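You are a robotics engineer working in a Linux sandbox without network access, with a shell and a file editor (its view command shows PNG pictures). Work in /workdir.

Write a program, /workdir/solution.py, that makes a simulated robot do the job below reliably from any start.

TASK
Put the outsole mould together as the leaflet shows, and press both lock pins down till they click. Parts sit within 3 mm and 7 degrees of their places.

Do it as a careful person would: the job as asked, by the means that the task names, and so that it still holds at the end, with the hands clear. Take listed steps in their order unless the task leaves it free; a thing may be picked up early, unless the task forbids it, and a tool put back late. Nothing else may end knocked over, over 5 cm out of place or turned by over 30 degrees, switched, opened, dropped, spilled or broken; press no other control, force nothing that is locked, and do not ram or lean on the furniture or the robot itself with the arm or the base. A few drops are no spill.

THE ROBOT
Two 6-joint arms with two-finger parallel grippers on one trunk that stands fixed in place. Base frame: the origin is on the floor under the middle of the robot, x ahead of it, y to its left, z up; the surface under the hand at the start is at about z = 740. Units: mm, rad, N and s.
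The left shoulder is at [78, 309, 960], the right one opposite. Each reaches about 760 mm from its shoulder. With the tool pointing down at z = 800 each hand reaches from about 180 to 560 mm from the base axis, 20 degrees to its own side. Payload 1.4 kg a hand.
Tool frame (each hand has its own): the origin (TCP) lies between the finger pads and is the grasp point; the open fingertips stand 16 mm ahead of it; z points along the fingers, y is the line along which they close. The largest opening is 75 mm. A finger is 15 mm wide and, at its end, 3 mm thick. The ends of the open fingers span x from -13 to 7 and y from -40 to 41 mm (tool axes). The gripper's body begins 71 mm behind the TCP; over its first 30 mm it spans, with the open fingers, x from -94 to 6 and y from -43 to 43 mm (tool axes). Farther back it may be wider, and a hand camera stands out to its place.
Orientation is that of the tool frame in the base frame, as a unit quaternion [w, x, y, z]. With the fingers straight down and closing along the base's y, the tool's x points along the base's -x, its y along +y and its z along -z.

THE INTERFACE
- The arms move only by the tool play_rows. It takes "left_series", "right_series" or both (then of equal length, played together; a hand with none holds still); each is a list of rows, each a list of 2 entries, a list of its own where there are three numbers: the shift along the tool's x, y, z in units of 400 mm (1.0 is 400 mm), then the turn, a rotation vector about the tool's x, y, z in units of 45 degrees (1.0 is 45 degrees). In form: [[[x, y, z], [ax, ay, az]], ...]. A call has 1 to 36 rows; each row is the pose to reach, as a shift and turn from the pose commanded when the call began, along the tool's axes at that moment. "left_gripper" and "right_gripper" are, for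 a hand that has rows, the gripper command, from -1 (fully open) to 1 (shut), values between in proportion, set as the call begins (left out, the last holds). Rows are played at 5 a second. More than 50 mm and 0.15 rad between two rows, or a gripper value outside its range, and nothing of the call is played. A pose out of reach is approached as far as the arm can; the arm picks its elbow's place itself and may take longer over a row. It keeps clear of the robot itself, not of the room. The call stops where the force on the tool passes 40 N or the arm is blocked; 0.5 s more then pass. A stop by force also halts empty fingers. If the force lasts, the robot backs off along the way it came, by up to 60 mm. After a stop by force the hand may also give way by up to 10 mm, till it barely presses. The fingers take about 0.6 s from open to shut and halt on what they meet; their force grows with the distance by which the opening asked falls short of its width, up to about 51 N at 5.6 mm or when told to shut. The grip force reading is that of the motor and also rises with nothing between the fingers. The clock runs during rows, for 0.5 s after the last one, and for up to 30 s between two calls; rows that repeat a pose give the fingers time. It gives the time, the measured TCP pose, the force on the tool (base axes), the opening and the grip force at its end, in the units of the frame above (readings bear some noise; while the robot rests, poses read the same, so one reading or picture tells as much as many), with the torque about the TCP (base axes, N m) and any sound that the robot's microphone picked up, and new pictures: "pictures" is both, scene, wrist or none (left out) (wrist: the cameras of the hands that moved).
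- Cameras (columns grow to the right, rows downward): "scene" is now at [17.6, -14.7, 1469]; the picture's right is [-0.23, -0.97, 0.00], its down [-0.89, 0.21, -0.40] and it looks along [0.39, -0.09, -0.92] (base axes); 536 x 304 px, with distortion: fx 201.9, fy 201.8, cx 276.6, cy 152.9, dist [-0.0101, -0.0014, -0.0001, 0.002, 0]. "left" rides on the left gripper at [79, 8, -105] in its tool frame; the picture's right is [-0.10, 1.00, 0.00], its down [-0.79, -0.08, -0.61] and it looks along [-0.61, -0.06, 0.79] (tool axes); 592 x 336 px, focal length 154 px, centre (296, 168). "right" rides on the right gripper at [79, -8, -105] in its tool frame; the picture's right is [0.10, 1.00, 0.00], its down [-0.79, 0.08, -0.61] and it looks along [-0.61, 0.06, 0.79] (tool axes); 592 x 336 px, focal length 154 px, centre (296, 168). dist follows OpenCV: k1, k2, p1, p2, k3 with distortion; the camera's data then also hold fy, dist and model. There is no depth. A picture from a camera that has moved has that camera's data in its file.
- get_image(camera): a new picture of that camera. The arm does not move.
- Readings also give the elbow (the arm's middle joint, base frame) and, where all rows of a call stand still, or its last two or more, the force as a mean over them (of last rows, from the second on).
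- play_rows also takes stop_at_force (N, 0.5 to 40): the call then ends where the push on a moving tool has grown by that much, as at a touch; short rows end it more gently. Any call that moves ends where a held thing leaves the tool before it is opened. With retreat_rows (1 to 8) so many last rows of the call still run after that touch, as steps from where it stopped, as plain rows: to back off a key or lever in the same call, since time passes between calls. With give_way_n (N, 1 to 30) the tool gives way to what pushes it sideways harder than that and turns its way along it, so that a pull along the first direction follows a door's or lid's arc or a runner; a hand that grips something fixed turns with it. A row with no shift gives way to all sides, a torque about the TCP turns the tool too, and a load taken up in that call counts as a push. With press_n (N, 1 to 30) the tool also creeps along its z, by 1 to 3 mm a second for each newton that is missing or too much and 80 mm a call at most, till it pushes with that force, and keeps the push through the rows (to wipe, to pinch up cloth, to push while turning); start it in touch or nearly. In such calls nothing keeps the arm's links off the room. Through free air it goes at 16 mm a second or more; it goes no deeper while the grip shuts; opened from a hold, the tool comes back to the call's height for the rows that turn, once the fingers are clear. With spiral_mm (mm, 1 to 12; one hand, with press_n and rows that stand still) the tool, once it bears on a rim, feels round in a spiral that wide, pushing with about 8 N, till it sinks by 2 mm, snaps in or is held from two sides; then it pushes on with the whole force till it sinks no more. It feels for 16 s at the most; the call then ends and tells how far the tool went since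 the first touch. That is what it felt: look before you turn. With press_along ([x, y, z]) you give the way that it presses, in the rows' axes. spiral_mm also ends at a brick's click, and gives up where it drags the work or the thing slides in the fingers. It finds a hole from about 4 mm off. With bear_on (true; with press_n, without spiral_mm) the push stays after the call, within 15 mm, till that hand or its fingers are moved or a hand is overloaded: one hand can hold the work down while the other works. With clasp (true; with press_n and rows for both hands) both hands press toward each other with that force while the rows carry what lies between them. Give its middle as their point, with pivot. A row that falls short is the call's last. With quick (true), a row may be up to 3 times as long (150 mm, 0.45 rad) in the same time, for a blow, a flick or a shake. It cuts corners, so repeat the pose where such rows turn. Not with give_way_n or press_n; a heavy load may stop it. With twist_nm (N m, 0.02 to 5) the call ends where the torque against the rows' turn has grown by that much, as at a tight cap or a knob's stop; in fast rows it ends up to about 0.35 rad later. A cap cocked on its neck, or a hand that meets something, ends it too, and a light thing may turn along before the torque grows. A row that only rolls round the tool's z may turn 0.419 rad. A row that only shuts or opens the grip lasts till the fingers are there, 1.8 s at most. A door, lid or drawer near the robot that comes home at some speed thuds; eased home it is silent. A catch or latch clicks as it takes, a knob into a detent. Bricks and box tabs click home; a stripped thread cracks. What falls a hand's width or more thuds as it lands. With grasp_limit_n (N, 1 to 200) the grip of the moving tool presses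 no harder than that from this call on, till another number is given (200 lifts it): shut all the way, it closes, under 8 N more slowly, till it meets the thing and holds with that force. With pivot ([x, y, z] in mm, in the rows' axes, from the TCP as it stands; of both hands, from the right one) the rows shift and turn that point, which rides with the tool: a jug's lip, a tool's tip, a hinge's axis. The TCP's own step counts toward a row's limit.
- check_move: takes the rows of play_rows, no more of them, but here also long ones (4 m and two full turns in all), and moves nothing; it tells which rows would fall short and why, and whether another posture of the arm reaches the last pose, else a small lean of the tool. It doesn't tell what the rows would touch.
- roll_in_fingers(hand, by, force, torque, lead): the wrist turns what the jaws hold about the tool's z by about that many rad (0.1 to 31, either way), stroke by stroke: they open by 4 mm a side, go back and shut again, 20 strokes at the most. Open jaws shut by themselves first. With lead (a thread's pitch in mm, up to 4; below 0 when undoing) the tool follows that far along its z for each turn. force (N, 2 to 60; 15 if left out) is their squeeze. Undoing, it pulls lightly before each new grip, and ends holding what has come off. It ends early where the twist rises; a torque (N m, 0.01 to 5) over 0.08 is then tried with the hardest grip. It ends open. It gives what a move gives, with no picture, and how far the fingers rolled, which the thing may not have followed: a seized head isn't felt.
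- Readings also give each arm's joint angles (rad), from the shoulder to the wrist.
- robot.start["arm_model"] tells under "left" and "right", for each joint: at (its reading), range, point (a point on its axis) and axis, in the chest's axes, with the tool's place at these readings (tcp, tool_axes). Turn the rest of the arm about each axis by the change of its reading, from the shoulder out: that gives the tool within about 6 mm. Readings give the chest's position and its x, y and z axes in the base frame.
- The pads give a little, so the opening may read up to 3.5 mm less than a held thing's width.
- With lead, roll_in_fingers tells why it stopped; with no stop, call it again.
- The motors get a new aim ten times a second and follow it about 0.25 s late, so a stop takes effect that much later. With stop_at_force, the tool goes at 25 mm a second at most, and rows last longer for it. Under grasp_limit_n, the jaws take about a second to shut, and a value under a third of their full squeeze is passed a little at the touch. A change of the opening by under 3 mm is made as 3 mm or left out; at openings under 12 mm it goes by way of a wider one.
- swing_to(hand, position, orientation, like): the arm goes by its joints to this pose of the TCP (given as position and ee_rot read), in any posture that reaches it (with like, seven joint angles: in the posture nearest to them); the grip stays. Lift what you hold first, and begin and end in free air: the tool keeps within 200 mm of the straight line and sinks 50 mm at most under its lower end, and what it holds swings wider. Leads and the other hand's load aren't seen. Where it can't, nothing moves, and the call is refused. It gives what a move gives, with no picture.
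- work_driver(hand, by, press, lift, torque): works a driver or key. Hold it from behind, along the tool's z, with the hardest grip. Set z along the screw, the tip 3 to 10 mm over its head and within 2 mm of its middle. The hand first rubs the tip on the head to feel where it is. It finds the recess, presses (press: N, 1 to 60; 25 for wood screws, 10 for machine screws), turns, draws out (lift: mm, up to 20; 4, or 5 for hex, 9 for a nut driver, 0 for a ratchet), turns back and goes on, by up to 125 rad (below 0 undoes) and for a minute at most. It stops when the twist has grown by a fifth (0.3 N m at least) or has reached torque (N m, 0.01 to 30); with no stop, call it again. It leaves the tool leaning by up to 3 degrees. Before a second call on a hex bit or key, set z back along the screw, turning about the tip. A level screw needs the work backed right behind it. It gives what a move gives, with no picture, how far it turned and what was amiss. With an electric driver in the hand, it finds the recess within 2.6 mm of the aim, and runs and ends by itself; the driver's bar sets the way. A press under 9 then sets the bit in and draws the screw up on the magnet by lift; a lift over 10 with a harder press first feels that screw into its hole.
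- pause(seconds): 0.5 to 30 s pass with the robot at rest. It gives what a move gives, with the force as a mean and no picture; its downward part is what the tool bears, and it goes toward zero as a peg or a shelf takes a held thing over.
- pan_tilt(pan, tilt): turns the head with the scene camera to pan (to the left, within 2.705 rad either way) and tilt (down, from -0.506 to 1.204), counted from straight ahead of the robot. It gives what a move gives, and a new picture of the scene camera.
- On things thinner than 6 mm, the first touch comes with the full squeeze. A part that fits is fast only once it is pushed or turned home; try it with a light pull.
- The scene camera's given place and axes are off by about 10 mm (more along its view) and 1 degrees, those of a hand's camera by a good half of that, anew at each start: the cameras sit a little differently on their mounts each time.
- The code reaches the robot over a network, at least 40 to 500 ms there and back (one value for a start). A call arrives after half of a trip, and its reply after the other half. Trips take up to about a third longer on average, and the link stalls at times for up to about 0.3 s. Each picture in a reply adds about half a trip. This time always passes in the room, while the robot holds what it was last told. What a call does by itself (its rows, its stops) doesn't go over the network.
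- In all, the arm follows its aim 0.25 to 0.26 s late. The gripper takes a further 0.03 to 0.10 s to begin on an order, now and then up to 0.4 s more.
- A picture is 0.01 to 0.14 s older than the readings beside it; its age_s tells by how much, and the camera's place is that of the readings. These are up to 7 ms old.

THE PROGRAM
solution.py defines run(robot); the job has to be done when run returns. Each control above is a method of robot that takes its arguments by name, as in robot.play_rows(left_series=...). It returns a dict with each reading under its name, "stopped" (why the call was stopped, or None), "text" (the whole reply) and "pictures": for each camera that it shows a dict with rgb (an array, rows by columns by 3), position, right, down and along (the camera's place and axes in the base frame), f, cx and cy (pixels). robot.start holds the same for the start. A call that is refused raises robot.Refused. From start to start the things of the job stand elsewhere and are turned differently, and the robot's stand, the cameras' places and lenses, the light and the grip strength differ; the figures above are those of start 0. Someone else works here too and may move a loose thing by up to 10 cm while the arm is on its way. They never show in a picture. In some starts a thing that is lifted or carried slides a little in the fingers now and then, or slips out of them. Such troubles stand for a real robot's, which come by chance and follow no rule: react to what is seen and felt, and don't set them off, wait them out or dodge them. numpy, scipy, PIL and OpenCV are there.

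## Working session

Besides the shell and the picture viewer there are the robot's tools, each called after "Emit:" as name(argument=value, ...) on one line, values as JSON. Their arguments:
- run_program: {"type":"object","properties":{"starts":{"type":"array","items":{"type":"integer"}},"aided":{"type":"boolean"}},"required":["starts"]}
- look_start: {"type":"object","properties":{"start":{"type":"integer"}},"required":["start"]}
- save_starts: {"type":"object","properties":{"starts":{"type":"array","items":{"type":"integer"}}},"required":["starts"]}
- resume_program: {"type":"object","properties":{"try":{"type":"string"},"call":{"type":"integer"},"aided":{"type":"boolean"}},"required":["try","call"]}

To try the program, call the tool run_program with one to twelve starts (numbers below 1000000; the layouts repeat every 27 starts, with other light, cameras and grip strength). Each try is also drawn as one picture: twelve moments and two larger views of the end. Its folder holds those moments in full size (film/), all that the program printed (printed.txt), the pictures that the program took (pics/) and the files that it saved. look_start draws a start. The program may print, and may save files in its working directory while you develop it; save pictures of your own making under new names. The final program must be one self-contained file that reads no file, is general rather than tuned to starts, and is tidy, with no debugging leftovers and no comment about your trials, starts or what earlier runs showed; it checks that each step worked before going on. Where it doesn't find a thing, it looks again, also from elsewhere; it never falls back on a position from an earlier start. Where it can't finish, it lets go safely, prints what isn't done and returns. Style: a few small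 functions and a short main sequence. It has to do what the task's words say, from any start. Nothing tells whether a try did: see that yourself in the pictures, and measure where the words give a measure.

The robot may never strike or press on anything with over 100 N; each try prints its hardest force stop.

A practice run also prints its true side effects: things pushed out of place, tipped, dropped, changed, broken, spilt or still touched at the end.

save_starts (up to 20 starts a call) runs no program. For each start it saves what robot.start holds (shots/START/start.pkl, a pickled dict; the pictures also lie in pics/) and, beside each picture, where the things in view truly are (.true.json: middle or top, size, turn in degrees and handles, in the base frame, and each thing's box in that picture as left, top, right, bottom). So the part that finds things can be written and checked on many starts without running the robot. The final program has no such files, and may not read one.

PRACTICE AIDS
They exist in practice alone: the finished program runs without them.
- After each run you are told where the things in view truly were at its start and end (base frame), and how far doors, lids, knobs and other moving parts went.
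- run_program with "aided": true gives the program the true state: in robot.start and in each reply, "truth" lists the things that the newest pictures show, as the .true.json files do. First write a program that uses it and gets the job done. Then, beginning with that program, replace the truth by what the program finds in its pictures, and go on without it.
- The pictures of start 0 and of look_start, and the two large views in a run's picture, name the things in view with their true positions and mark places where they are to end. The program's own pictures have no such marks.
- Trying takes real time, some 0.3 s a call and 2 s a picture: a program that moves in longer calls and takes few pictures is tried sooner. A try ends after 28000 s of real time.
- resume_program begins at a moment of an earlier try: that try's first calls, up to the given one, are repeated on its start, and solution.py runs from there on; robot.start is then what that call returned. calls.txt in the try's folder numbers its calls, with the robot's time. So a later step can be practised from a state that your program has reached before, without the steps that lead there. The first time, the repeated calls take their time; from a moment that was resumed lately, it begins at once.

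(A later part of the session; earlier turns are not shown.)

```bash
cd /workdir && ls && wc -l src/*.py dev/*.py | tail -50 && cat mk.sh && ls runs | tail -20
```

```text
__pycache__
cal1.py
cal2.py
cal3.py
ch.py
core.py
cr.py
d1.txt
d2.txt
dev
dry.py
e.py
ed.py
fing.py
fitbase.py
kin.py
kk.py
lg.sh
mk.sh
mont.py
ortho.py
par.sh
pics
pl.py
rect.py
replay.py
res.py
rp.py
runs
shots
sn.py
solution.py
src
start0
t1.py
t10.py
t11.py
t12.py
t13.py
t14.py
t15.py
t16.py
t17.py
t18.py
t19.py
t2.py
t20.py
t21.py
t22.py
t23.py
t24.py
t3.py
t4.py
t5.py
t6.py
t7.py
t8.py
t9.py
tr.py
trk.py
v
   153 src/10_geometry.py
   175 src/20_shapes.py
   194 src/30_vision.py
   273 src/40_filter.py
   159 src/50_arm.py
   227 src/60_cell.py
   145 src/70_plan.py
   315 src/80_skills.py
    32 dev/base0.py
    73 dev/base1.py
    14 dev/e1.py
    25 dev/e2.py
    18 dev/e3.py
     9 dev/e4.py
    13 dev/e5.py
    30 dev/e6.py
    34 dev/e7.py
    15 dev/e8.py
     4 dev/full.py
   160 dev/hook.py
     2 dev/quiet.py
     4 dev/res.py
    13 dev/x1.py
    12 dev/x2.py
     5 dev/x3.py
  2104 total
#!/bin/bash
cd /workdir; cat src/*.py dev/hook.py "$@" > solution.py; python3 -m py_compile solution.py
019_start13
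020_start13
021_start12
022_start12
023_start1
023_start12
024_start1
025_start1
026_start1
027_start1
028_start1
029_start1
030_start1
031_start2
031_start5
032_start2
033_start2
034_start2
035_start2
036_start2
```

```bash
cd /workdir && cat src/10_geometry.py src/20_shapes.py
```

```text
"""Assembles the outsole mould as its leaflet shows and presses both lock pins home.

All places are in the mould's frame: the origin lies on the table under the middle of the base,
x runs from heel to toe, y away from the robot and z up. Units are mm and rad.

The hand cameras are the only measure of place. Known shapes are fitted to the edges in every
picture, and one Kalman filter keeps both the parts' poses and the errors of each arm.
"""
import collections
import contextlib
import functools
import itertools
import math

import cv2
import numpy as np
from scipy.interpolate import CubicSpline
from scipy.spatial.transform import Rotation

DEG = math.pi / 180
UP = np.array([0.0, 0.0, 1.0])
norm = np.linalg.norm


class Trouble(Exception):
    """A step did not work."""


# ---------------------------------------------------------------- geometry

def rot_x(a):
    c, s = math.cos(a), math.sin(a)
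    return np.array([[1, 0, 0], [0, c, -s], [0, s, c]])


def rot_y(a):
    c, s = math.cos(a), math.sin(a)
    return np.array([[c, 0, s], [0, 1, 0], [-s, 0, c]])


def rot_z(a):
    c, s = math.cos(a), math.sin(a)
    return np.array([[c, -s, 0], [s, c, 0], [0, 0, 1]])


def rotation(vector):
    return cv2.Rodrigues(np.array(vector, float))[0]


def rotation_vector(matrix):
    return Rotation.from_matrix(matrix).as_rotvec()


def pose(place=(0, 0, 0), axes=np.eye(3)):
    matrix = np.eye(4)
    matrix[:3, :3], matrix[:3, 3] = axes, place
    return matrix


def inverse(matrix):
    return pose(-matrix[:3, :3].T @ matrix[:3, 3], matrix[:3, :3].T)


def moved(matrix, points):
    return np.asarray(points) @ matrix[:3, :3].T + matrix[:3, 3]


def nudged(matrix, twist):
    """The pose shifted by twist[:3] and turned about its own origin by twist[3:]."""
    return pose(matrix[:3, 3] + twist[:3], rotation(twist[3:]) @ matrix[:3, :3])


def twist_between(start, end):
    return np.r_[end[:3, 3] - start[:3, 3], rotation_vector(end[:3, :3] @ start[:3, :3].T)]


def carried_twist(frame, other):
    """The matrix that gives the twist of another frame which rides on the first."""
    matrix = np.eye(6)
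    matrix[:3, 3:] = np.cross(np.eye(3), other[:3, 3] - frame[:3, 3]).T
    return matrix


def raised(matrix, height):
    return pose(UP * height) @ matrix


def heading(matrix, axis=0):
    return math.atan2(matrix[1, axis], matrix[0, axis])


def wrapped(angle):
    return (angle + math.pi) % (2 * math.pi) - math.pi


def unit(vectors):
    return vectors / np.maximum(norm(vectors, axis=-1, keepdims=True), 1e-9)


def hand_axes(yaw, pitch):
    """Fingers down, closing level, and leaning by pitch towards the heading yaw."""
    return rot_z(yaw) @ rot_y(-pitch) @ np.diag([-1.0, 1.0, -1.0])


# ---------------------------------------------------------------- arm kinematics

JOINTS = [(rot_z, 2, (20, 0, 0)), (rot_y, 1, (0, 0, 264)), (rot_y, 1, (245, 0, 60)),
          (rot_y, 1, (74, 0, 0)), (rot_z, 2, (35.3, 0, 0)), (rot_x, 0, (131, 0, -44))]
FLANGE = rot_y(90 * DEG)
JOINT_LOW = np.array([-1.5, -0.3, -1.15, -1.535, -1.535, -2.059])
JOINT_HIGH = np.array([1.5, 2.059, 1.483, 1.535, 1.535, 2.059])


def chain(angles):
    """The tool's pose from the shoulder, and each joint's axis and a point on it."""
    place, axes, pivots, spindles = np.zeros(3), np.eye(3), [], []
    for angle, (turn, axis, link) in zip(angles, JOINTS):
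        pivots.append(place)
        spindles.append(axes[:, axis])
        axes = axes @ turn(angle)
        place = place + axes @ link
    return pose(place, axes @ FLANGE), np.array(spindles), np.array(pivots)


def jacobian(angles):
    tool, spindles, pivots = chain(angles)
    return np.vstack([np.cross(spindles, tool[:3, 3] - pivots).T, spindles.T])


def joint_angles(tools):
    """The joint angles for tool poses given from the shoulder; the arm is stretched if they are too far."""
    x, y, up = np.moveaxis(tools[..., :3, 3] - tools[..., :3, :3] @ (44, 0, 166.3), -1, 0)
    swing, axes = np.arctan2(y, x), tools[..., :3, :3] @ FLANGE.T
    cos, sin = np.cos(swing)[..., None], np.sin(swing)[..., None]
    ahead, across = cos * axes[..., 0, :] + sin * axes[..., 1, :], cos * axes[..., 1, :] - sin * axes[..., 0, :]
    dip = np.arctan2(-axes[..., 2, 0], ahead[..., 0])
    out, up = np.hypot(x, y) - 20 - 74 * np.cos(dip), up + 74 * np.sin(dip)
    forearm = math.hypot(245, 60)
    cosine = (out ** 2 + up ** 2 - 264 ** 2 - forearm ** 2) / (2 * 264 * forearm)
    bend = np.arccos(np.clip(cosine, -1, 1))
    shoulder = np.arctan2(out, up) - np.arctan2(forearm * np.sin(bend), 264 + forearm * cosine)
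    elbow = bend - math.atan2(245, 60)
    return np.stack([swing, shoulder, elbow, dip - shoulder - elbow, np.arcsin(np.clip(across[..., 0], -1, 1)),
                     np.arctan2(-across[..., 2], across[..., 1])], -1)


def gravity_torques(angles):
    """Roughly what the arm's own weight asks of each joint, in N m."""
    tool, spindles, pivots = chain(angles)
    centres = np.vstack([(pivots[1:4] + pivots[2:5]) / 2, pivots[4], moved(tool, (-35, 0, -90))])
    weights = np.array([14.4, 9.6, 4.6, 3.9, 7.8])[:, None] * -UP / 1000
    return np.array([0] + [np.cross(centres[j - 1:] - pivots[j], weights[j - 1:]).sum(0) @ spindles[j]
                           for j in range(1, 6)])


# ---------------------------------------------------------------- shapes

def circle(radius, x=0.0, y=0.0):
    angles = np.linspace(0, 2 * math.pi, int(12 + 1.5 * radius), endpoint=False)
    radius /= math.cos(angles[1] / 2)
    return np.c_[x + radius * np.cos(angles), y + radius * np.sin(angles)]


def rectangle(length, width, x=0.0, y=0.0):
    return np.array([[-1, -1], [1, -1], [1, 1], [-1, 1]]) * (length / 2, width / 2) + (x, y)


def subdivided(outline, step):
    ends = np.roll(outline, -1, 0)
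    return np.vstack([np.linspace(a, b, int(norm(b - a) / step) + 1, endpoint=False)
                      for a, b in zip(outline, ends)])


class Prism:
    """An upright slab: a counter-clockwise outline with holes, between two heights.

    tone names its colour, and shows tells whether its whole silhouette or only its top stands out.
    """

    def __init__(self, outline, bottom, top, tone, holes=(), shows='silhouette'):
        self.outline = subdivided(outline, 5)
        self.holes = [subdivided(hole[::-1], 5) for hole in holes]
        self.bottom, self.top, self.tone, self.shows = bottom, top, tone, shows
        self.corner = outline.min(0) - 4
        solid = np.zeros(np.ceil((outline.max(0) + 4 - self.corner) * 4).astype(int)[::-1], np.uint8)
        loops = [np.round((loop - self.corner) * 64).astype(np.int32) for loop in [outline, *holes]]
        cv2.fillPoly(solid, loops, 1, shift=4)
        self.volume = solid.sum() / 16 * (top - bottom)
        self.field = (cv2.distanceTransform(1 - solid, cv2.DIST_L2, 5)
                      - cv2.distanceTransform(solid, cv2.DIST_L2, 5)) / 4

    def distance(self, points):
        """How far the points lie outside the slab; below zero inside it."""
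        cells = (points[..., :2] - self.corner) * 4
        inside = np.clip(cells, 0, np.array(self.field.shape[::-1]) - 1)
        column, row = np.moveaxis(np.round(inside).astype(int), -1, 0)
        beside = self.field[row, column] + norm(cells - inside, axis=-1) / 4
        over = np.maximum(points[..., 2] - self.top, self.bottom - points[..., 2])
        return np.where(np.minimum(beside, over) > 0, np.hypot(beside, over), np.maximum(beside, over))

    def hides(self, points, eye):
        """Which of the points this slab hides from the eye."""
        rays = eye - points
        low = np.r_[self.outline.min(0), self.bottom]
        high = np.r_[self.outline.max(0), self.top]
        crossings = (np.array([low, high])[:, None] - points) / np.where(np.abs(rays) < 1e-6, 1e-6, rays)
        enter, leave = np.maximum(crossings.min(0).max(1), 0), np.minimum(crossings.max(0).min(1), 1)
        hidden = enter < leave
        steps = np.linspace(enter[hidden], leave[hidden], 14)[1:-1, :, None]
        hidden[hidden] = (self.distance(points[hidden] + steps * rays[hidden]) < -0.7).any(0)
        return hidden

    def edges(self, eye):
        """Points on the edges that the eye may see, with each edge's direction and outer side."""
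        found = []
        for loop in [self.outline] + self.holes * int(eye[2] > self.top):
            ends = np.roll(loop, -1, 0)
            middles, along = (loop + ends) / 2, np.c_[unit(ends - loop), np.zeros(len(loop))]
            outward = np.cross(along, UP)
            facing = ((eye[:2] - middles) * outward[:, :2]).sum(1) > 0
            top = np.hstack([middles, np.full((len(loop), 1), self.top), along, outward])
            if loop is not self.outline:
                found.append(np.c_[top, np.ones(len(top))])
                continue
            if self.shows == 'top':
                rim = top[np.full(len(top), eye[2] > self.top)]
            else:
                top[:, 8] = 1
                bottom = np.hstack([middles, np.full((len(loop), 1), self.bottom), along, outward - UP])
                corners = np.flatnonzero(facing != np.roll(facing, 1))
                sides = [[*loop[k], z, *UP, *(outward[k] + outward[k - 1])] for k in corners
                         for z in np.arange(self.bottom + 1.5, self.top - 1, 3)]
                rim = np.vstack([top[facing != (eye[2] > self.top)], bottom[facing != (eye[2] < self.bottom)],
                                 np.reshape(sides, (-1, 9))])
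            found.append(np.c_[rim, np.zeros(len(rim))])
        return np.vstack(found)


def corner_points(prisms):
    return np.vstack([np.c_[prism.outline, np.full(len(prism.outline), z)]
                      for prism in prisms for z in (prism.bottom, prism.top)])


SOLE = np.array([
    (-75.8, 0), (-74.5, -7.5), (-70, -14.7), (-61.7, -20), (-50, -22.2), (-35, -21.8), (-20, -21.2),
    (-5, -22.3), (10, -25.8), (25, -29.7), (38, -30.8), (50, -30), (60, -27), (70, -19), (74.7, -10.8),
    (75.8, -3.3), (74.7, 4), (70, 13), (60, 22), (50, 27), (40, 29.5), (30, 30.3), (18.3, 29.7),
    (5, 27.3), (-10, 24.3), (-25, 23), (-35, 22.4), (-45, 22.6), (-55, 21.8), (-63.3, 18.8), (-70, 14.2),
    (-74.2, 7.5)])


def sole(grown):
    """The pocket's outline, grown by a margin."""
    loop = np.vstack([SOLE, SOLE[0]])
    lengths = np.r_[0, np.cumsum(norm(np.diff(loop, axis=0), axis=1))]
    curve = CubicSpline(lengths, loop, bc_type='periodic')
    steps = np.linspace(0, lengths[-1], 110, endpoint=False)
    return curve(steps) + grown * unit(curve(steps, 1))[:, ::-1] * (1, -1)


def cut(outline, start, end):
    """The part of an outline between two values of x."""
    for limit, side in ((start, 1), (end, -1)):
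        kept = []
        for a, b in zip(outline, np.roll(outline, -1, 0)):
            if side * (a[0] - limit) >= 0:
                kept.append(a)
            if (a[0] - limit) * (b[0] - limit) < 0:
                kept.append(a + (b - a) * (limit - a[0]) / (b[0] - a[0]))
        outline = np.array(kept)
    return outline


def eared_sole():
    """The outline of frame and lid: the sole with an ear for the pins at each end."""
    rim, ear = sole(7.4), 12.6
    angles = np.linspace(-90, 90, 11) * DEG
    tip = np.c_[120 + ear * np.cos(angles), ear * np.sin(angles)]
    near = cut(rim[:, ::-1], -99, -ear)[:, ::-1]
    far = cut(rim[:, ::-1], ear, 99)[:, ::-1]
    near, far = np.roll(near, -near[:, 0].argmin(), 0), np.roll(far, -far[:, 0].argmax(), 0)
    return np.vstack([near, tip, far, -tip])


BASE_TOP, POCKET_FLOOR, LID_TOP, RACK_TOP = 28, 23, 58, 34
GUIDE_X, LOCK_X, STAMP_X, BUSH_X, VENT_X = 94.8, 119.9, -10.8, -36.5, (-66.8, 58)
PLATE_X = {'heel': (-75, -30.2), 'arch': (-29.3, 7.3), 'ball': (8.2, 41.6), 'toe': (42.5, 75)}
RACK_SEATS = {'vent': (-129, -95), 'bush': (-55,), 'guide pin': (79, 119)}


def plate(name, holes=()):
    outline = cut(sole(-0.9), *PLATE_X[name])
    return Prism(outline - (np.mean(PLATE_X[name]), 0), 0, 14, 'green', holes)


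PIN_HOLES = [circle(radius, side * x) for radius, x in ((5, GUIDE_X), (4, LOCK_X)) for side in (-1, 1)]
LID_HOLES = [circle(5.3, BUSH_X)] + [circle(3.6, x) for x in VENT_X]
SHAPES = {
    'base': [Prism(rectangle(300, 120), POCKET_FLOOR, BASE_TOP, 'pale', PIN_HOLES + [sole(0)], 'top'),
             Prism(rectangle(300, 120), 0, POCKET_FLOOR, None, PIN_HOLES + [circle(6.3, STAMP_X)])],
    'stamp': [Prism(circle(5.6), 0, 21, 'yellow')],
    'heel': [plate('heel'), Prism(circle(2.4), 16, 24, None), Prism(circle(5), 14, 16, None)],
    'arch': [plate('arch', [circle(6.8)])],
    'ball': [plate('ball')],
    'toe': [plate('toe')],
    'filler': [Prism(circle(12), 0, 10, 'brown', [circle(3.2)])],
    'frame': [Prism(eared_sole(), 0, 22, 'pale', PIN_HOLES + [sole(0)], 'top')],
    'lid': [Prism(eared_sole(), 0, 8, 'pale', PIN_HOLES + LID_HOLES, 'top'),
            Prism(rectangle(36, 12.5, 4.2), 8, 30, 'dark')],
    'rack': [Prism(rectangle(300, 36), 0, RACK_TOP, 'brown', [circle(4, -9), circle(4, 37)])],
    'leaflet foot': [Prism(rectangle(425, 16, y=8), 0, 0.1, 'paper', shows='top')],
    'leaflet': [Prism(rectangle(430, 290, y=145), -150, 0, None)],
    'next workplace': [Prism(rectangle(200, 600), 0, 45, None)],
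    'guide pin': [Prism(circle(4.9), 0, 55, 'steel')],
    'vent': [Prism(circle(6.5), 7, 19.5, 'copper'), Prism(circle(3.1), 0, 7, None)],
    'bush': [Prism(circle(12), 7, 25.5, 'yellow'), Prism(circle(4.8), 0, 7, None)],
    'lock pin': [Prism(circle(10), 45, 60, 'red'), Prism(circle(3.4), 2, 45, 'steel')],
}
SHAPES['stocked rack'] = SHAPES['rack'] + [Prism(circle(12, *RACK_SEATS['bush']), RACK_TOP, RACK_TOP + 18.5, 'yellow')]
ROUND = ('stamp', 'filler', 'guide pin', 'vent', 'bush', 'lock pin')


def rests(name):
    """The ways in which a part may lie on the table, with its most telling prism over the origin."""
    prisms = SHAPES[name]
    radius = prisms[0].outline[0, 0]
    lying = pose((-(prisms[0].bottom + prisms[0].top) / 2, 0, radius), rot_y(90 * DEG))
    return [pose()] * (name not in ('lock pin',)) + [lying] * (name in ROUND and name != 'filler')
```

```bash
cd /workdir && cat src/30_vision.py src/40_filter.py
```

```text
# ---------------------------------------------------------------- pictures

FINGER_RIDGE = np.array([(6.9, 3.05, 14), (7, 7.4, -11), (7.3, 23.7, -50)])
FINGER_BACK = np.array([(-12.8, 0.92, 13), (-42.6, 0.92, -34)])
FINGER_END = np.array([(6.9, 0.9, 16.1), (6.9, 1.8, 16.1)])
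GREYS = ('pale', 'paper', 'steel')


def finger_points(points, width, side):
    return (np.asarray(points, float) + (0, width / 2, 0)) * (1, side, 1)


def ramp(values, low, high):
    return np.clip((values - low) / (high - low), 0, 1).astype(np.float32)


def sampled(image, pixels):
    pixels = np.float32(pixels)
    return cv2.remap(image, pixels[..., 0], pixels[..., 1], cv2.INTER_CUBIC, borderMode=cv2.BORDER_REPLICATE)


def hidden(points, eye, things):
    """Which of the points one of the things hides from the eye."""
    covered, rays = np.zeros(len(points), bool), unit(points - eye)
    for thing in things:
        back = inverse(thing.where())
        near = norm(np.cross(rays, moved(thing.where(), thing.middle) - eye), axis=1) < norm(thing.extent)
        for prism in thing.prisms if near.any() else ():
            covered[near] |= prism.hides(moved(back, points[near]), moved(back, eye))
    return covered


class View:
    """A picture from a hand's camera, with its colours judged against the table's."""

    def __init__(self, arm, picture):
        self.arm, self.focal = arm, picture['f']
        self.centre = np.array([picture['cx'], picture['cy']]) - 0.5
        self.rgb = cv2.GaussianBlur(np.float32(picture['rgb']), (0, 0), 0.6)
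        self.size = np.array(self.rgb.shape[1::-1])
        self.place()
        logs = np.log(self.rgb + 6)
        colour = np.dstack([logs[..., 0] - logs[..., 1], logs[..., 1] - logs[..., 2], logs[..., 1]])
        warm, yellow, light = np.moveaxis(colour - self.table_colour(colour), -1, 0)
        lit = ramp(light, -2.0, -1.4)
        self.tones = {
            'green': ramp(-warm, 0.15, 0.45),
            'pale': ramp(-yellow - warm, 0.08, 0.25) * ramp(warm, -0.4, -0.25) * lit,
            'paper': ramp(-yellow - warm, 0.04, 0.12) * ramp(light, -0.5, -0.25),
            'steel': ramp(-yellow - warm, 0, 0.2) * ramp(warm, -0.4, -0.25),
            'yellow': ramp(yellow, 0.15, 0.5) * ramp(yellow - warm, 0, 0.25),
            'brown': ramp(warm + yellow, 0.08, 0.24) * ramp(warm, 0.03, 0.1) * ramp(yellow - warm, -0.6, -0.3) * lit,
            'copper': ramp(warm, 0.25, 0.45),
            'red': ramp(warm - yellow, 0.4, 0.9),
            'dark': 1 - ramp(light, -1.3, -0.6)}

    def place(self):
        """Takes over the filter's present idea of the camera's pose."""
        self.tool, self.mount = self.arm.tool(), self.arm.mount()
        self.camera = self.tool @ self.mount
        mask = np.zeros(self.size[::-1], np.uint8)
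        corners = [self.pixels(moved(self.tool, finger_points(
            [*FINGER_END, *FINGER_RIDGE, (9, 24, -72), (-55, 0, -56), *FINGER_BACK[::-1]], self.arm.width, side)))
            for side in (-1, 1)]
        body = self.pixels(moved(self.tool, [(7, -52, -56), (7, 52, -56), (25, 62, -95), (25, -62, -95)]))
        for polygon in corners + [body]:
            cv2.fillPoly(mask, [np.int32(np.round(polygon))], 1)
        self.open = cv2.dilate(mask, np.ones((5, 5), np.uint8)) == 0

    def table_colour(self, colour):
        """The commonest colour where the table should be; its hue is kept from picture to picture."""
        rows, columns = np.mgrid[4:self.size[1]:6, 4:self.size[0]:6]
        spots = self.on_level(np.dstack([columns, rows]), 0)
        seen = colour[rows, columns][self.open[rows, columns] & (np.abs(spots[..., 0] + 80) < 450)
                                     & (np.abs(spots[..., 1] + 40) < 190)]
        hue = self.arm.table_hue
        if hue is None:
            hue = np.median(seen[seen[:, 2] > np.percentile(seen[:, 2], 40), :2], 0)
        alike = seen[norm(seen[:, :2] - hue, axis=1) < 0.08]
        if len(alike) > 150:
            self.arm.table_hue = np.median(alike[:, :2], 0)
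            self.arm.table_light = np.percentile(alike[:, 2], 65)
        return np.float32([*self.arm.table_hue, self.arm.table_light])

    def pixels(self, points):
        local = moved(inverse(self.camera), points)
        return local[..., :2] / np.maximum(local[..., 2:], 1) * self.focal + self.centre

    def on_level(self, pixels, height):
        """Where the rays through the pixels meet the level plane at this height."""
        rays = np.concatenate([(pixels - self.centre) / self.focal, np.ones_like(pixels[..., :1])], -1)
        rays = rays @ self.camera[:3, :3].T
        return self.camera[:3, 3] + rays * (height - self.camera[2, 3]) / np.minimum(rays[..., 2:], -0.01)

    def inside(self, pixels):
        return ((pixels > 3) & (pixels < self.size - 4)).all(-1)

    def shows(self, points):
        """Which points lie in the picture and are not behind the gripper."""
        pixels = self.pixels(points)
        shown = self.inside(pixels)
        shown[shown] = self.open[tuple(np.int32(np.round(pixels[shown])).T[::-1])]
        return shown

    def edge_offsets(self, pixels, normals, tone, spread):
        """How far along each normal the likeliest edge lies, and how clear it is (0 to 1).

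        tone is the colour expected on the inner side, or None for an edge of any colours.
        """
        reach = min(2.5 * spread.max() + 1, 16)
        steps = np.arange(-reach - 2, reach + 2.01, 0.5)
        lines = pixels[:, None] + normals[:, None] * steps[:, None]
        colours = sampled(self.rgb, lines)
        rise = norm(colours[:, 2:] - colours[:, :-2], axis=2)
        level = (norm(colours[:, :-6], axis=2) + norm(colours[:, 6:], axis=2)) / 2 + 30
        before, here, after = rise[:, 1:-3], rise[:, 2:-2], rise[:, 3:-1]
        clear = ramp(here / level, 0.02, 0.16 if tone in ('', 'pale', 'paper', 'dark') else 0.07) * (here >= before) * (here > after)
        if tone not in ('', 'steel'):
            tones = sampled(self.tones[tone], lines)
            clear = clear * ramp(tones[:, :-6] - tones[:, 6:], -0.05 if tone in GREYS else 0.05, 0.3)
        steps = steps[3:-3]
        best = (clear * np.sqrt(here) * np.exp(-0.5 * (steps / spread[:, None]) ** 2)).argmax(1)
        before, here, after, clear = (a[np.arange(len(best)), best] for a in (before, here, after, clear))
        fine = 0.25 * (before - after) / np.minimum(before - 2 * here + after, -1e-6)
        return steps[best] + np.clip(fine, -0.5, 0.5), clear * (np.abs(steps[best]) < 2.5 * spread + 1)

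    def plan_view(self, tone, middle, radius, height, step, known):
        """A tone on a level square seen from above: 1 where it is, -1 where not, 0 where unseen or known."""
        marks = 2 * self.tones[tone] - 1
        for thing in known:
            corners = moved(thing.where(), thing.corners)
            corners = corners[moved(inverse(self.camera), corners)[:, 2] > 15]
            if len(corners) and (tone in GREYS or thing.prisms[0].tone not in GREYS):
                hull = cv2.convexHull(np.int32(np.round(self.pixels(corners))))
                cv2.fillPoly(marks, [hull], 0)
                cv2.polylines(marks, [hull], True, 0, 4)
        offsets = np.arange(-round(radius / step), round(radius / step) + 1) * step
        points = np.stack(np.broadcast_arrays(middle[0] + offsets, middle[1] + offsets[:, None], height), -1)
        plan = sampled(marks, self.pixels(points)) * self.shows(points)
        if radius < 150:
            plan[plan < 0] *= ~hidden(points[plan < 0], self.camera[:3, 3], known)
        return plan

    def shadow(self, points, height):
        """Where the points appear in a plan view at this height."""
        eye = self.camera[:3, 3]
        return (eye + (points - eye) * (height - eye[2]) / np.minimum(points[:, 2:] - eye[2], -5))[:, :2]

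    def stencil(self, prism, where, spot, radius, step):
        """Weights that add up to 1 over a plan view about the spot in which just this prism stands out."""
        side = 2 * round(radius / step) + 1
        mask = np.zeros((side, side), np.uint8)

        def cells(loop, z):
            flat = self.shadow(moved(where, np.c_[loop, np.full(len(loop), z)]), spot[2])
            return np.int32(np.round(((flat - spot[:2]) / step + side // 2) * 16))

        loops = [cells(prism.outline, prism.top)]
        if prism.shows == 'silhouette':
            loops = [cv2.convexHull(np.vstack(loops + [cells(prism.outline, prism.bottom)]))]
        elif prism.bottom == 0:
            loops += [cells(hole, prism.top) for hole in prism.holes]
        cv2.fillPoly(mask, loops, 1, shift=4)
        brush = cv2.getStructuringElement(cv2.MORPH_ELLIPSE, (7, 7))
        outer, inner = cv2.dilate(mask, brush) - mask, mask - cv2.erode(mask, brush, iterations=2)
        return np.float32(inner / max(inner.sum(), 1) - outer / max(outer.sum(), 1)) / 2

    def search(self, name, guess, spot, radius, turns, known=(), more_views=()):
        """The best match for each turn of a guess about a spot, shifted within a radius; best first."""
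        prisms = [prism for prism in SHAPES[name] if prism.tone]
        corners = moved(guess, corner_points(prisms))
        spot = np.array([*spot[:2], moved(guess, UP * prisms[0].top)[2]])
        margin = norm(self.shadow(corners, spot[2]) - spot[:2], axis=1).max() * 1.1 + 12
        step = 2.0 if margin > 120 else 1.0
        margin = round(min(margin, 250) / step) * step
        plans = [np.mean([view.plan_view(prism.tone, spot, radius + margin, spot[2], step, known)
                          for view in (self, *more_views)], 0) for prism in prisms]
        found = []
        for turn in turns:
            where = pose(spot, rot_z(turn)) @ pose(-spot) @ guess
            scores = sum(share * cv2.matchTemplate(plan, self.stencil(prism, where, spot, margin, step), cv2.TM_CCORR)
                         for share, prism, plan in zip((1,) if len(prisms) == 1 else (0.7, 0.3), prisms, plans))
            _, score, _, cell = cv2.minMaxLoc(scores)
            found.append((score, pose([*(np.array(cell) - len(scores) // 2) * step, 0]) @ where))
        return sorted(found, key=lambda match: -match[0])

    def blobs(self, tone, known):
        """Area and middle of the patches of a tone on the table that the known things do not explain."""
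        plan = np.uint8(self.plan_view(tone, (0, 0), 500, 8, 2, known) > 0.1)
        _, _, stats, middles = cv2.connectedComponentsWithStats(plan)
        return [(4 * area, middle) for area, middle in zip(stats[1:, 4], 2 * middles[1:] - 500)
                if area > 10 and abs(middle[1]) < 275]


# ---------------------------------------------------------------- what is where

ARM_ERRORS = {
    'stand': np.array([100, 100, 2.5, 0.4 * DEG, 0.4 * DEG, 1 * DEG]),
    'offset': np.array([1.5, 2, 2, 2.5, 2.5, 2.5]) * DEG,
    'sag': np.array([0, 0.08, 0.15, 0.4, 0.4, 0.4]) * DEG,
    'play': np.array([0.05, 0.03, 0.03, 0.05, 0.05, 0.05]) * DEG,
    'lash': np.array([0, 0, 0, 0.08, 0.08, 0.08]) * DEG,
    'wobble': np.array([0.1, 0.08, 0.08, 0.15, 0.15, 0.15]) * DEG,
    'mount': np.array([6, 6, 8, 0.5 * DEG, 0.5 * DEG, 0.5 * DEG])}
USUAL_ERRORS = {
    'sag': np.array([0, 0.02, 0.04, 0.35, 0.45, 0.3]) * DEG,
    'play': np.array([-0.15, -0.02, 0, -0.03, -0.04, -0.03]) * DEG,
    'lash': np.array([0, 0, 0, 0.09, 0.08, 0.08]) * DEG}
# How far the outline of a thing may be shifted and swollen in one picture (pixels), and its size be off (mm²).
OUTLINE_ERRORS = np.array([0.16, 0.16, 1.4, 70])
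TABLE_HEIGHT = 740
ALUMINIUM = 2.65e-5  # N per mm³


class ArmModel:
    """Where an arm's tool and camera truly are, given its joint readings."""

    def __init__(self, name, reading):
        self.name, self.side = name, 1 if name == 'left' else -1
        self.shoulder = pose((60, 300 * self.side, 960))
        self.stand = pose((0, -520, -TABLE_HEIGHT), rot_z(90 * DEG)) @ self.shoulder
        self.errors = {key: np.zeros(6) + USUAL_ERRORS.get(key, 0) for key in ARM_ERRORS}
        self.table_hue = self.table_light = self.angles = self.load = None
        self.direction, self.travel = np.zeros(6), np.zeros(6)
        self.read(reading)

    def read(self, reading):
        j, mirror = reading[self.name + '_joint angles'], -self.side
        angles = np.array([mirror * j[0], j[1], j[3] - 90 * DEG, j[4], mirror * (90 * DEG - j[5]), mirror * j[6]])
        if self.angles is not None:
            self.direction = np.clip(self.direction + (angles - self.angles) / (0.2 * DEG), -1, 1)
            self.travel += np.abs(angles - self.angles)
        self.angles, self.width = angles, reading[self.name + '_width']

    def causes(self, angles):
        """What each kind of joint error is proportional to."""
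        load = gravity_torques(angles)
        return {'offset': 1, 'sag': load, 'play': self.direction, 'lash': np.tanh(load / 0.08), 'wobble': 1}

    def bias(self, angles):
        return sum(self.errors[key] * cause for key, cause in self.causes(angles).items())

    def root(self):
        return nudged(self.stand, self.errors['stand'])

    def tool(self, angles=None):
        angles = self.angles if angles is None else angles
        return self.root() @ chain(angles + self.bias(angles))[0]

    def mount(self):
        along, right = np.array([-0.609, -0.06 * self.side, 0.791]), np.array([-0.098 * self.side, 0.995, 0])
        axes = Rotation.from_matrix(np.c_[right, np.cross(along, right), along]).as_matrix()
        return nudged(pose((79.3, 7.8 * self.side, -105.4), axes), self.errors['mount'])


class Thing:
    """A part on the table or in the mould; while it is held, its pose is counted from the tool."""

    def __init__(self, name, where):
        self.name, self.prisms, self.pose, self.holder = name, SHAPES[name], where, None
        self.corners = corner_points(self.prisms)
        self.middle = (self.corners.max(0) + self.corners.min(0)) / 2
        self.extent = self.corners.max(0) - self.middle
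        self.weight = ALUMINIUM * sum(prism.volume for prism in self.prisms)

    def where(self):
        return self.holder.tool() @ self.pose if self.holder else self.pose


class World:
    """A Kalman filter over the arms' errors and the things' poses, fed with edges in pictures."""

    def __init__(self, arms):
        self.arms, self.things, self.slots, self.covariance = arms, [], {}, np.zeros((0, 0))
        for arm in arms:
            for key, spread in ARM_ERRORS.items():
                self.doubt((arm, key), spread)
        self.base = self.add('base', pose(), np.zeros(6))

    def doubt(self, key, spread, afresh=False):
        """Adds uncertainty to an entry of the filter, or starts the entry afresh."""
        if key not in self.slots:
            self.slots[key] = slice(len(self.covariance), len(self.covariance) + len(spread))
            self.covariance = np.pad(self.covariance, (0, len(spread)))
        slot = self.slots[key]
        if afresh:
            self.covariance[slot, :] = self.covariance[:, slot] = 0
        self.covariance[slot, slot] += np.diag(np.square(spread)) if np.ndim(spread) == 1 else spread @ spread.T

    def add(self, name, where, spread):
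        self.things.append(Thing(name, where))
        self.doubt(self.things[-1], spread)
        return self.things[-1]

    def remove(self, thing):
        gone = self.slots.pop(thing)
        self.things.remove(thing)
        self.covariance = np.delete(np.delete(self.covariance, gone, 0), gone, 1)
        self.slots = {key: slice(6 * k, 6 * k + 6) for k, key in enumerate(self.slots)}

    def shift(self, change):
        for key, slot in self.slots.items():
            if isinstance(key, Thing):
                key.pose = nudged(key.pose, change[slot]) if change[slot].any() else key.pose
            else:
                key[0].errors[key[1]] += change[slot]

    def age(self, arm):
        """Lets the arm's wobble drift by as much as its joints have moved."""
        kept = np.exp(-0.06 - arm.travel.sum() / 2 - arm.travel / (0.05, 0.4, 0.4, 0.4, 0.2, 0.2))
        slot = self.slots[arm, 'wobble']
        self.covariance[slot, :] *= kept[:, None]
        self.covariance[:, slot] *= kept
        arm.errors['wobble'] *= kept
        self.doubt((arm, 'wobble'), ARM_ERRORS['wobble'] * np.sqrt(1 - kept ** 2))
        arm.travel = np.zeros(6)

    def tool_rates(self, arm):
        """The tool's twist for each entry of the filter."""
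        rates, root = np.zeros((6, len(self.covariance))), arm.root()
        joints = np.kron(np.eye(2), root[:3, :3]) @ jacobian(arm.angles + arm.bias(arm.angles))
        for key, cause in arm.causes(arm.angles).items():
            rates[:, self.slots[arm, key]] = joints * cause
        rates[:, self.slots[arm, 'stand']] = carried_twist(root, arm.tool())
        return rates

    def hand_over(self, thing, arm):
        """Counts a thing's pose from this arm's tool from now on, or from the mould if arm is None."""
        tool, where, slot = (arm or thing.holder).tool(), thing.where(), self.slots[thing]
        rates = carried_twist(tool, where) @ self.tool_rates(arm or thing.holder)
        turn, change = np.kron(np.eye(2), tool[:3, :3]), np.eye(len(self.covariance))
        change[slot] = turn.T @ (change[slot] - rates) if arm else turn @ change[slot] + rates
        self.covariance = change @ self.covariance @ change.T
        (arm or thing.holder).load = thing if arm else None
        thing.holder, thing.pose = arm, inverse(tool) @ where if arm else where

    def visible_edges(self, view, thing):
        """Rows of point, direction and outer side for the thing's edges in view, and their tones.

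        A plate's outline against another plate is left out, and at the pocket's rim its top edge stands in for it.
        """
        where, eye = thing.where(), view.camera[:3, 3]
        rows, tones = [], []
        for prism in thing.prisms:
            if prism.tone:
                edges = prism.edges(moved(inverse(where), eye))
                rows.append(edges[:, :9])
                tones += ['' if hole else prism.tone for hole in edges[:, 9]]
        rows, tones = np.vstack(rows).reshape(-1, 3, 3) @ where[:3, :3].T, np.array(tones, str)
        rows[:, 0] += where[:3, 3]
        seen = np.ones(len(rows), bool)
        if thing.name in PLATE_X:
            sunk = self.base.prisms[0].distance(rows[:, 0]) < 2.5
            rows[sunk, 0] += thing.prisms[0].top * where[:3, 2]
            tones[sunk] = ''
            plates = [other for other in self.things if other is not thing and other.name in PLATE_X]
            seen = sunk | ~hidden(3 * rows[:, 0] - 2 * eye, eye, plates)
        seen &= view.shows(rows[:, 0])
        seen[seen] = ~hidden(rows[seen, 0], eye, self.things)
        return rows[seen], tones[seen]

    @staticmethod
    def finger_edges(view):
        rows = []
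        for side in (-1, 1):
            for line, outward in ((FINGER_RIDGE, (0.3, side, 0.5)), (FINGER_BACK, (-1, -side, 0.5)),
                                  (FINGER_END, (1, 0, 1))):
                line = finger_points(line, view.arm.width, side)
                for a, b in zip(line, line[1:]):
                    count = int(norm(b - a) / 6) + 3
                    rows += [(a + (b - a) * (k + 0.5) / count, unit(b - a), outward) for k in range(count)]
        rows = np.array(rows) @ view.tool[:3, :3].T
        rows[:, 0] += view.tool[:3, 3]
        return rows, np.full(len(rows), 'dark')

    def edge_rates(self, view, thing, rows):
        """Each edge's pixel, and how far it moves for each outline error and each entry of the filter."""
        points, along, outward = rows.transpose(1, 0, 2)
        arm, axes, rays = view.arm, view.camera[:3, :3], points - view.camera[:3, 3]
        planes = np.cross(along, rays)
        planes *= np.sign((planes * outward).sum(1))[:, None] / norm(planes @ axes[:, :2], axis=1)[:, None]
        pixels, normals = view.pixels(points), planes @ axes[:, :2]
        gain = planes * view.focal / (rays @ axes[:, 2:])

        def about(frame, local):
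            rates = np.hstack([gain, np.cross(points - frame[:3, 3], gain)])
            return rates @ np.kron(np.eye(2), view.tool[:3, :3]) if local else rates

        held = thing is None or thing.holder is arm
        rates = np.zeros((len(points), len(self.covariance)))
        if not held:
            rates -= about(view.tool, False) @ self.tool_rates(arm)
        if thing is not None:
            rates[:, self.slots[thing]] += about(thing.where(), held)
        rates[:, self.slots[arm, 'mount']] -= about(view.camera, True)
        farther = (moved(thing.where(), thing.middle) - view.camera[:3, 3]) / thing.extent.max() ** 2 if thing else 0 * UP
        return pixels, np.c_[normals, np.ones(len(points)), gain @ farther], rates

    def measure(self, view, thing, covariance, narrowing):
        """Looks for a thing's edges near their expected places; None stands for the fingers."""
        rows, tones = self.visible_edges(view, thing) if thing else self.finger_edges(view)
        pixels, normals, rates = self.edge_rates(view, thing, rows)
        spread = np.clip(np.sqrt(np.abs((rates @ covariance * rates).sum(1))) * narrowing, 0.9, 6)
        offsets, clear = np.zeros((2, len(rows)))
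        for tone in set(tones):
            k = tones == tone
            offsets[k], clear[k] = view.edge_offsets(pixels[k], normals[k, :2], tone, spread[k])
        return rates, normals, offsets, clear, spread

    def observe(self, view, things, hint=None, least=-1):
        """Fits the things to the picture; gives the share of each one's edges that was found (-1: unseen).

        hint is an entry of the filter and a change to it from which the fit begins. The fit is taken
        back if the share of all edges is under least, and the second result tells whether it was kept.
        """
        prior, total = self.covariance, np.zeros(len(self.covariance))
        if hint:
            total[self.slots[hint[0]]] = hint[1]
            self.shift(total)
            view.place()
        for narrowing in (1.3, 0.7, 0.35, 0.15, 0):
            measured = [self.measure(view, thing, prior, narrowing) for thing in things]
            step = np.zeros(len(prior))
            for round_ in range(3):
                weight, pull = np.zeros_like(prior), np.zeros(len(prior))
                for rates, normals, offsets, clear, spread in measured:
                    misfit = (offsets - rates @ step) / (spread * (1.5, 0.8, 0.6)[round_])
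                    shares = clear / (1 + misfit ** 2) / spread * min(2, 120 / (len(clear) + 1))
                    both = np.c_[rates, normals, offsets]
                    sums = both.T @ (both * shares[:, None])
                    own = slice(len(prior), -1)
                    sums -= sums[:, own] @ np.linalg.solve(sums[own, own] + np.diag(OUTLINE_ERRORS ** -2.0), sums[own])
                    weight += sums[:len(prior), :len(prior)]
                    pull += sums[:len(prior), -1]
                posterior = np.linalg.solve(np.eye(len(prior)) + prior @ weight, prior)
                step = posterior @ (pull + weight @ total) - total
            self.shift(step)
            total += step
            view.place()
        found = [clear * (np.abs(offsets - rates @ step) < 1) for rates, _, offsets, clear, _ in measured]
        kept = sum(map(sum, found)) > least * sum(map(len, found))
        if kept:
            self.covariance = (posterior + posterior.T) / 2
        else:
            self.shift(-total)
            view.place()
        return [edges.mean() if len(edges) > 8 else -1 for edges in found], kept

    def find_fingers(self, view):
        """Learns how the camera sits on its mount from where the fingers stand in the picture."""
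        rows, _ = self.finger_edges(view)
        normals = self.edge_rates(view, None, rows)[1][:, :2]
        shifts = np.mgrid[-18:19:2, -18:19:2, -22:23:2].reshape(3, -1).T
        pixels = view.pixels(rows[:, 0] - (shifts @ view.tool[:3, :3].T)[:, None])
        light = np.log(view.rgb[..., 1] + 10)
        contrast = np.clip(sampled(light, pixels + 2.5 * normals) - sampled(light, pixels - 2.5 * normals), -0.5, 0.5)
        hint = (view.arm, 'mount'), np.r_[shifts[contrast.sum(1).argmax()], 0, 0, 0]
        return self.observe(view, [None], hint)[0][0]

    def find_base(self, view):
        """Ties the arm to the mould by the base in the picture; tells whether it was found."""
        found = view.search('base', pose(), (0, 0), 160, np.arange(-12, 13, 3) * DEG)[0][1]
        root = view.arm.root()
        hint = (view.arm, 'stand'), twist_between(root, inverse(found) @ root)
        return self.observe(view, [self.base], hint, least=0.55)[0][0] >= 0.55
```

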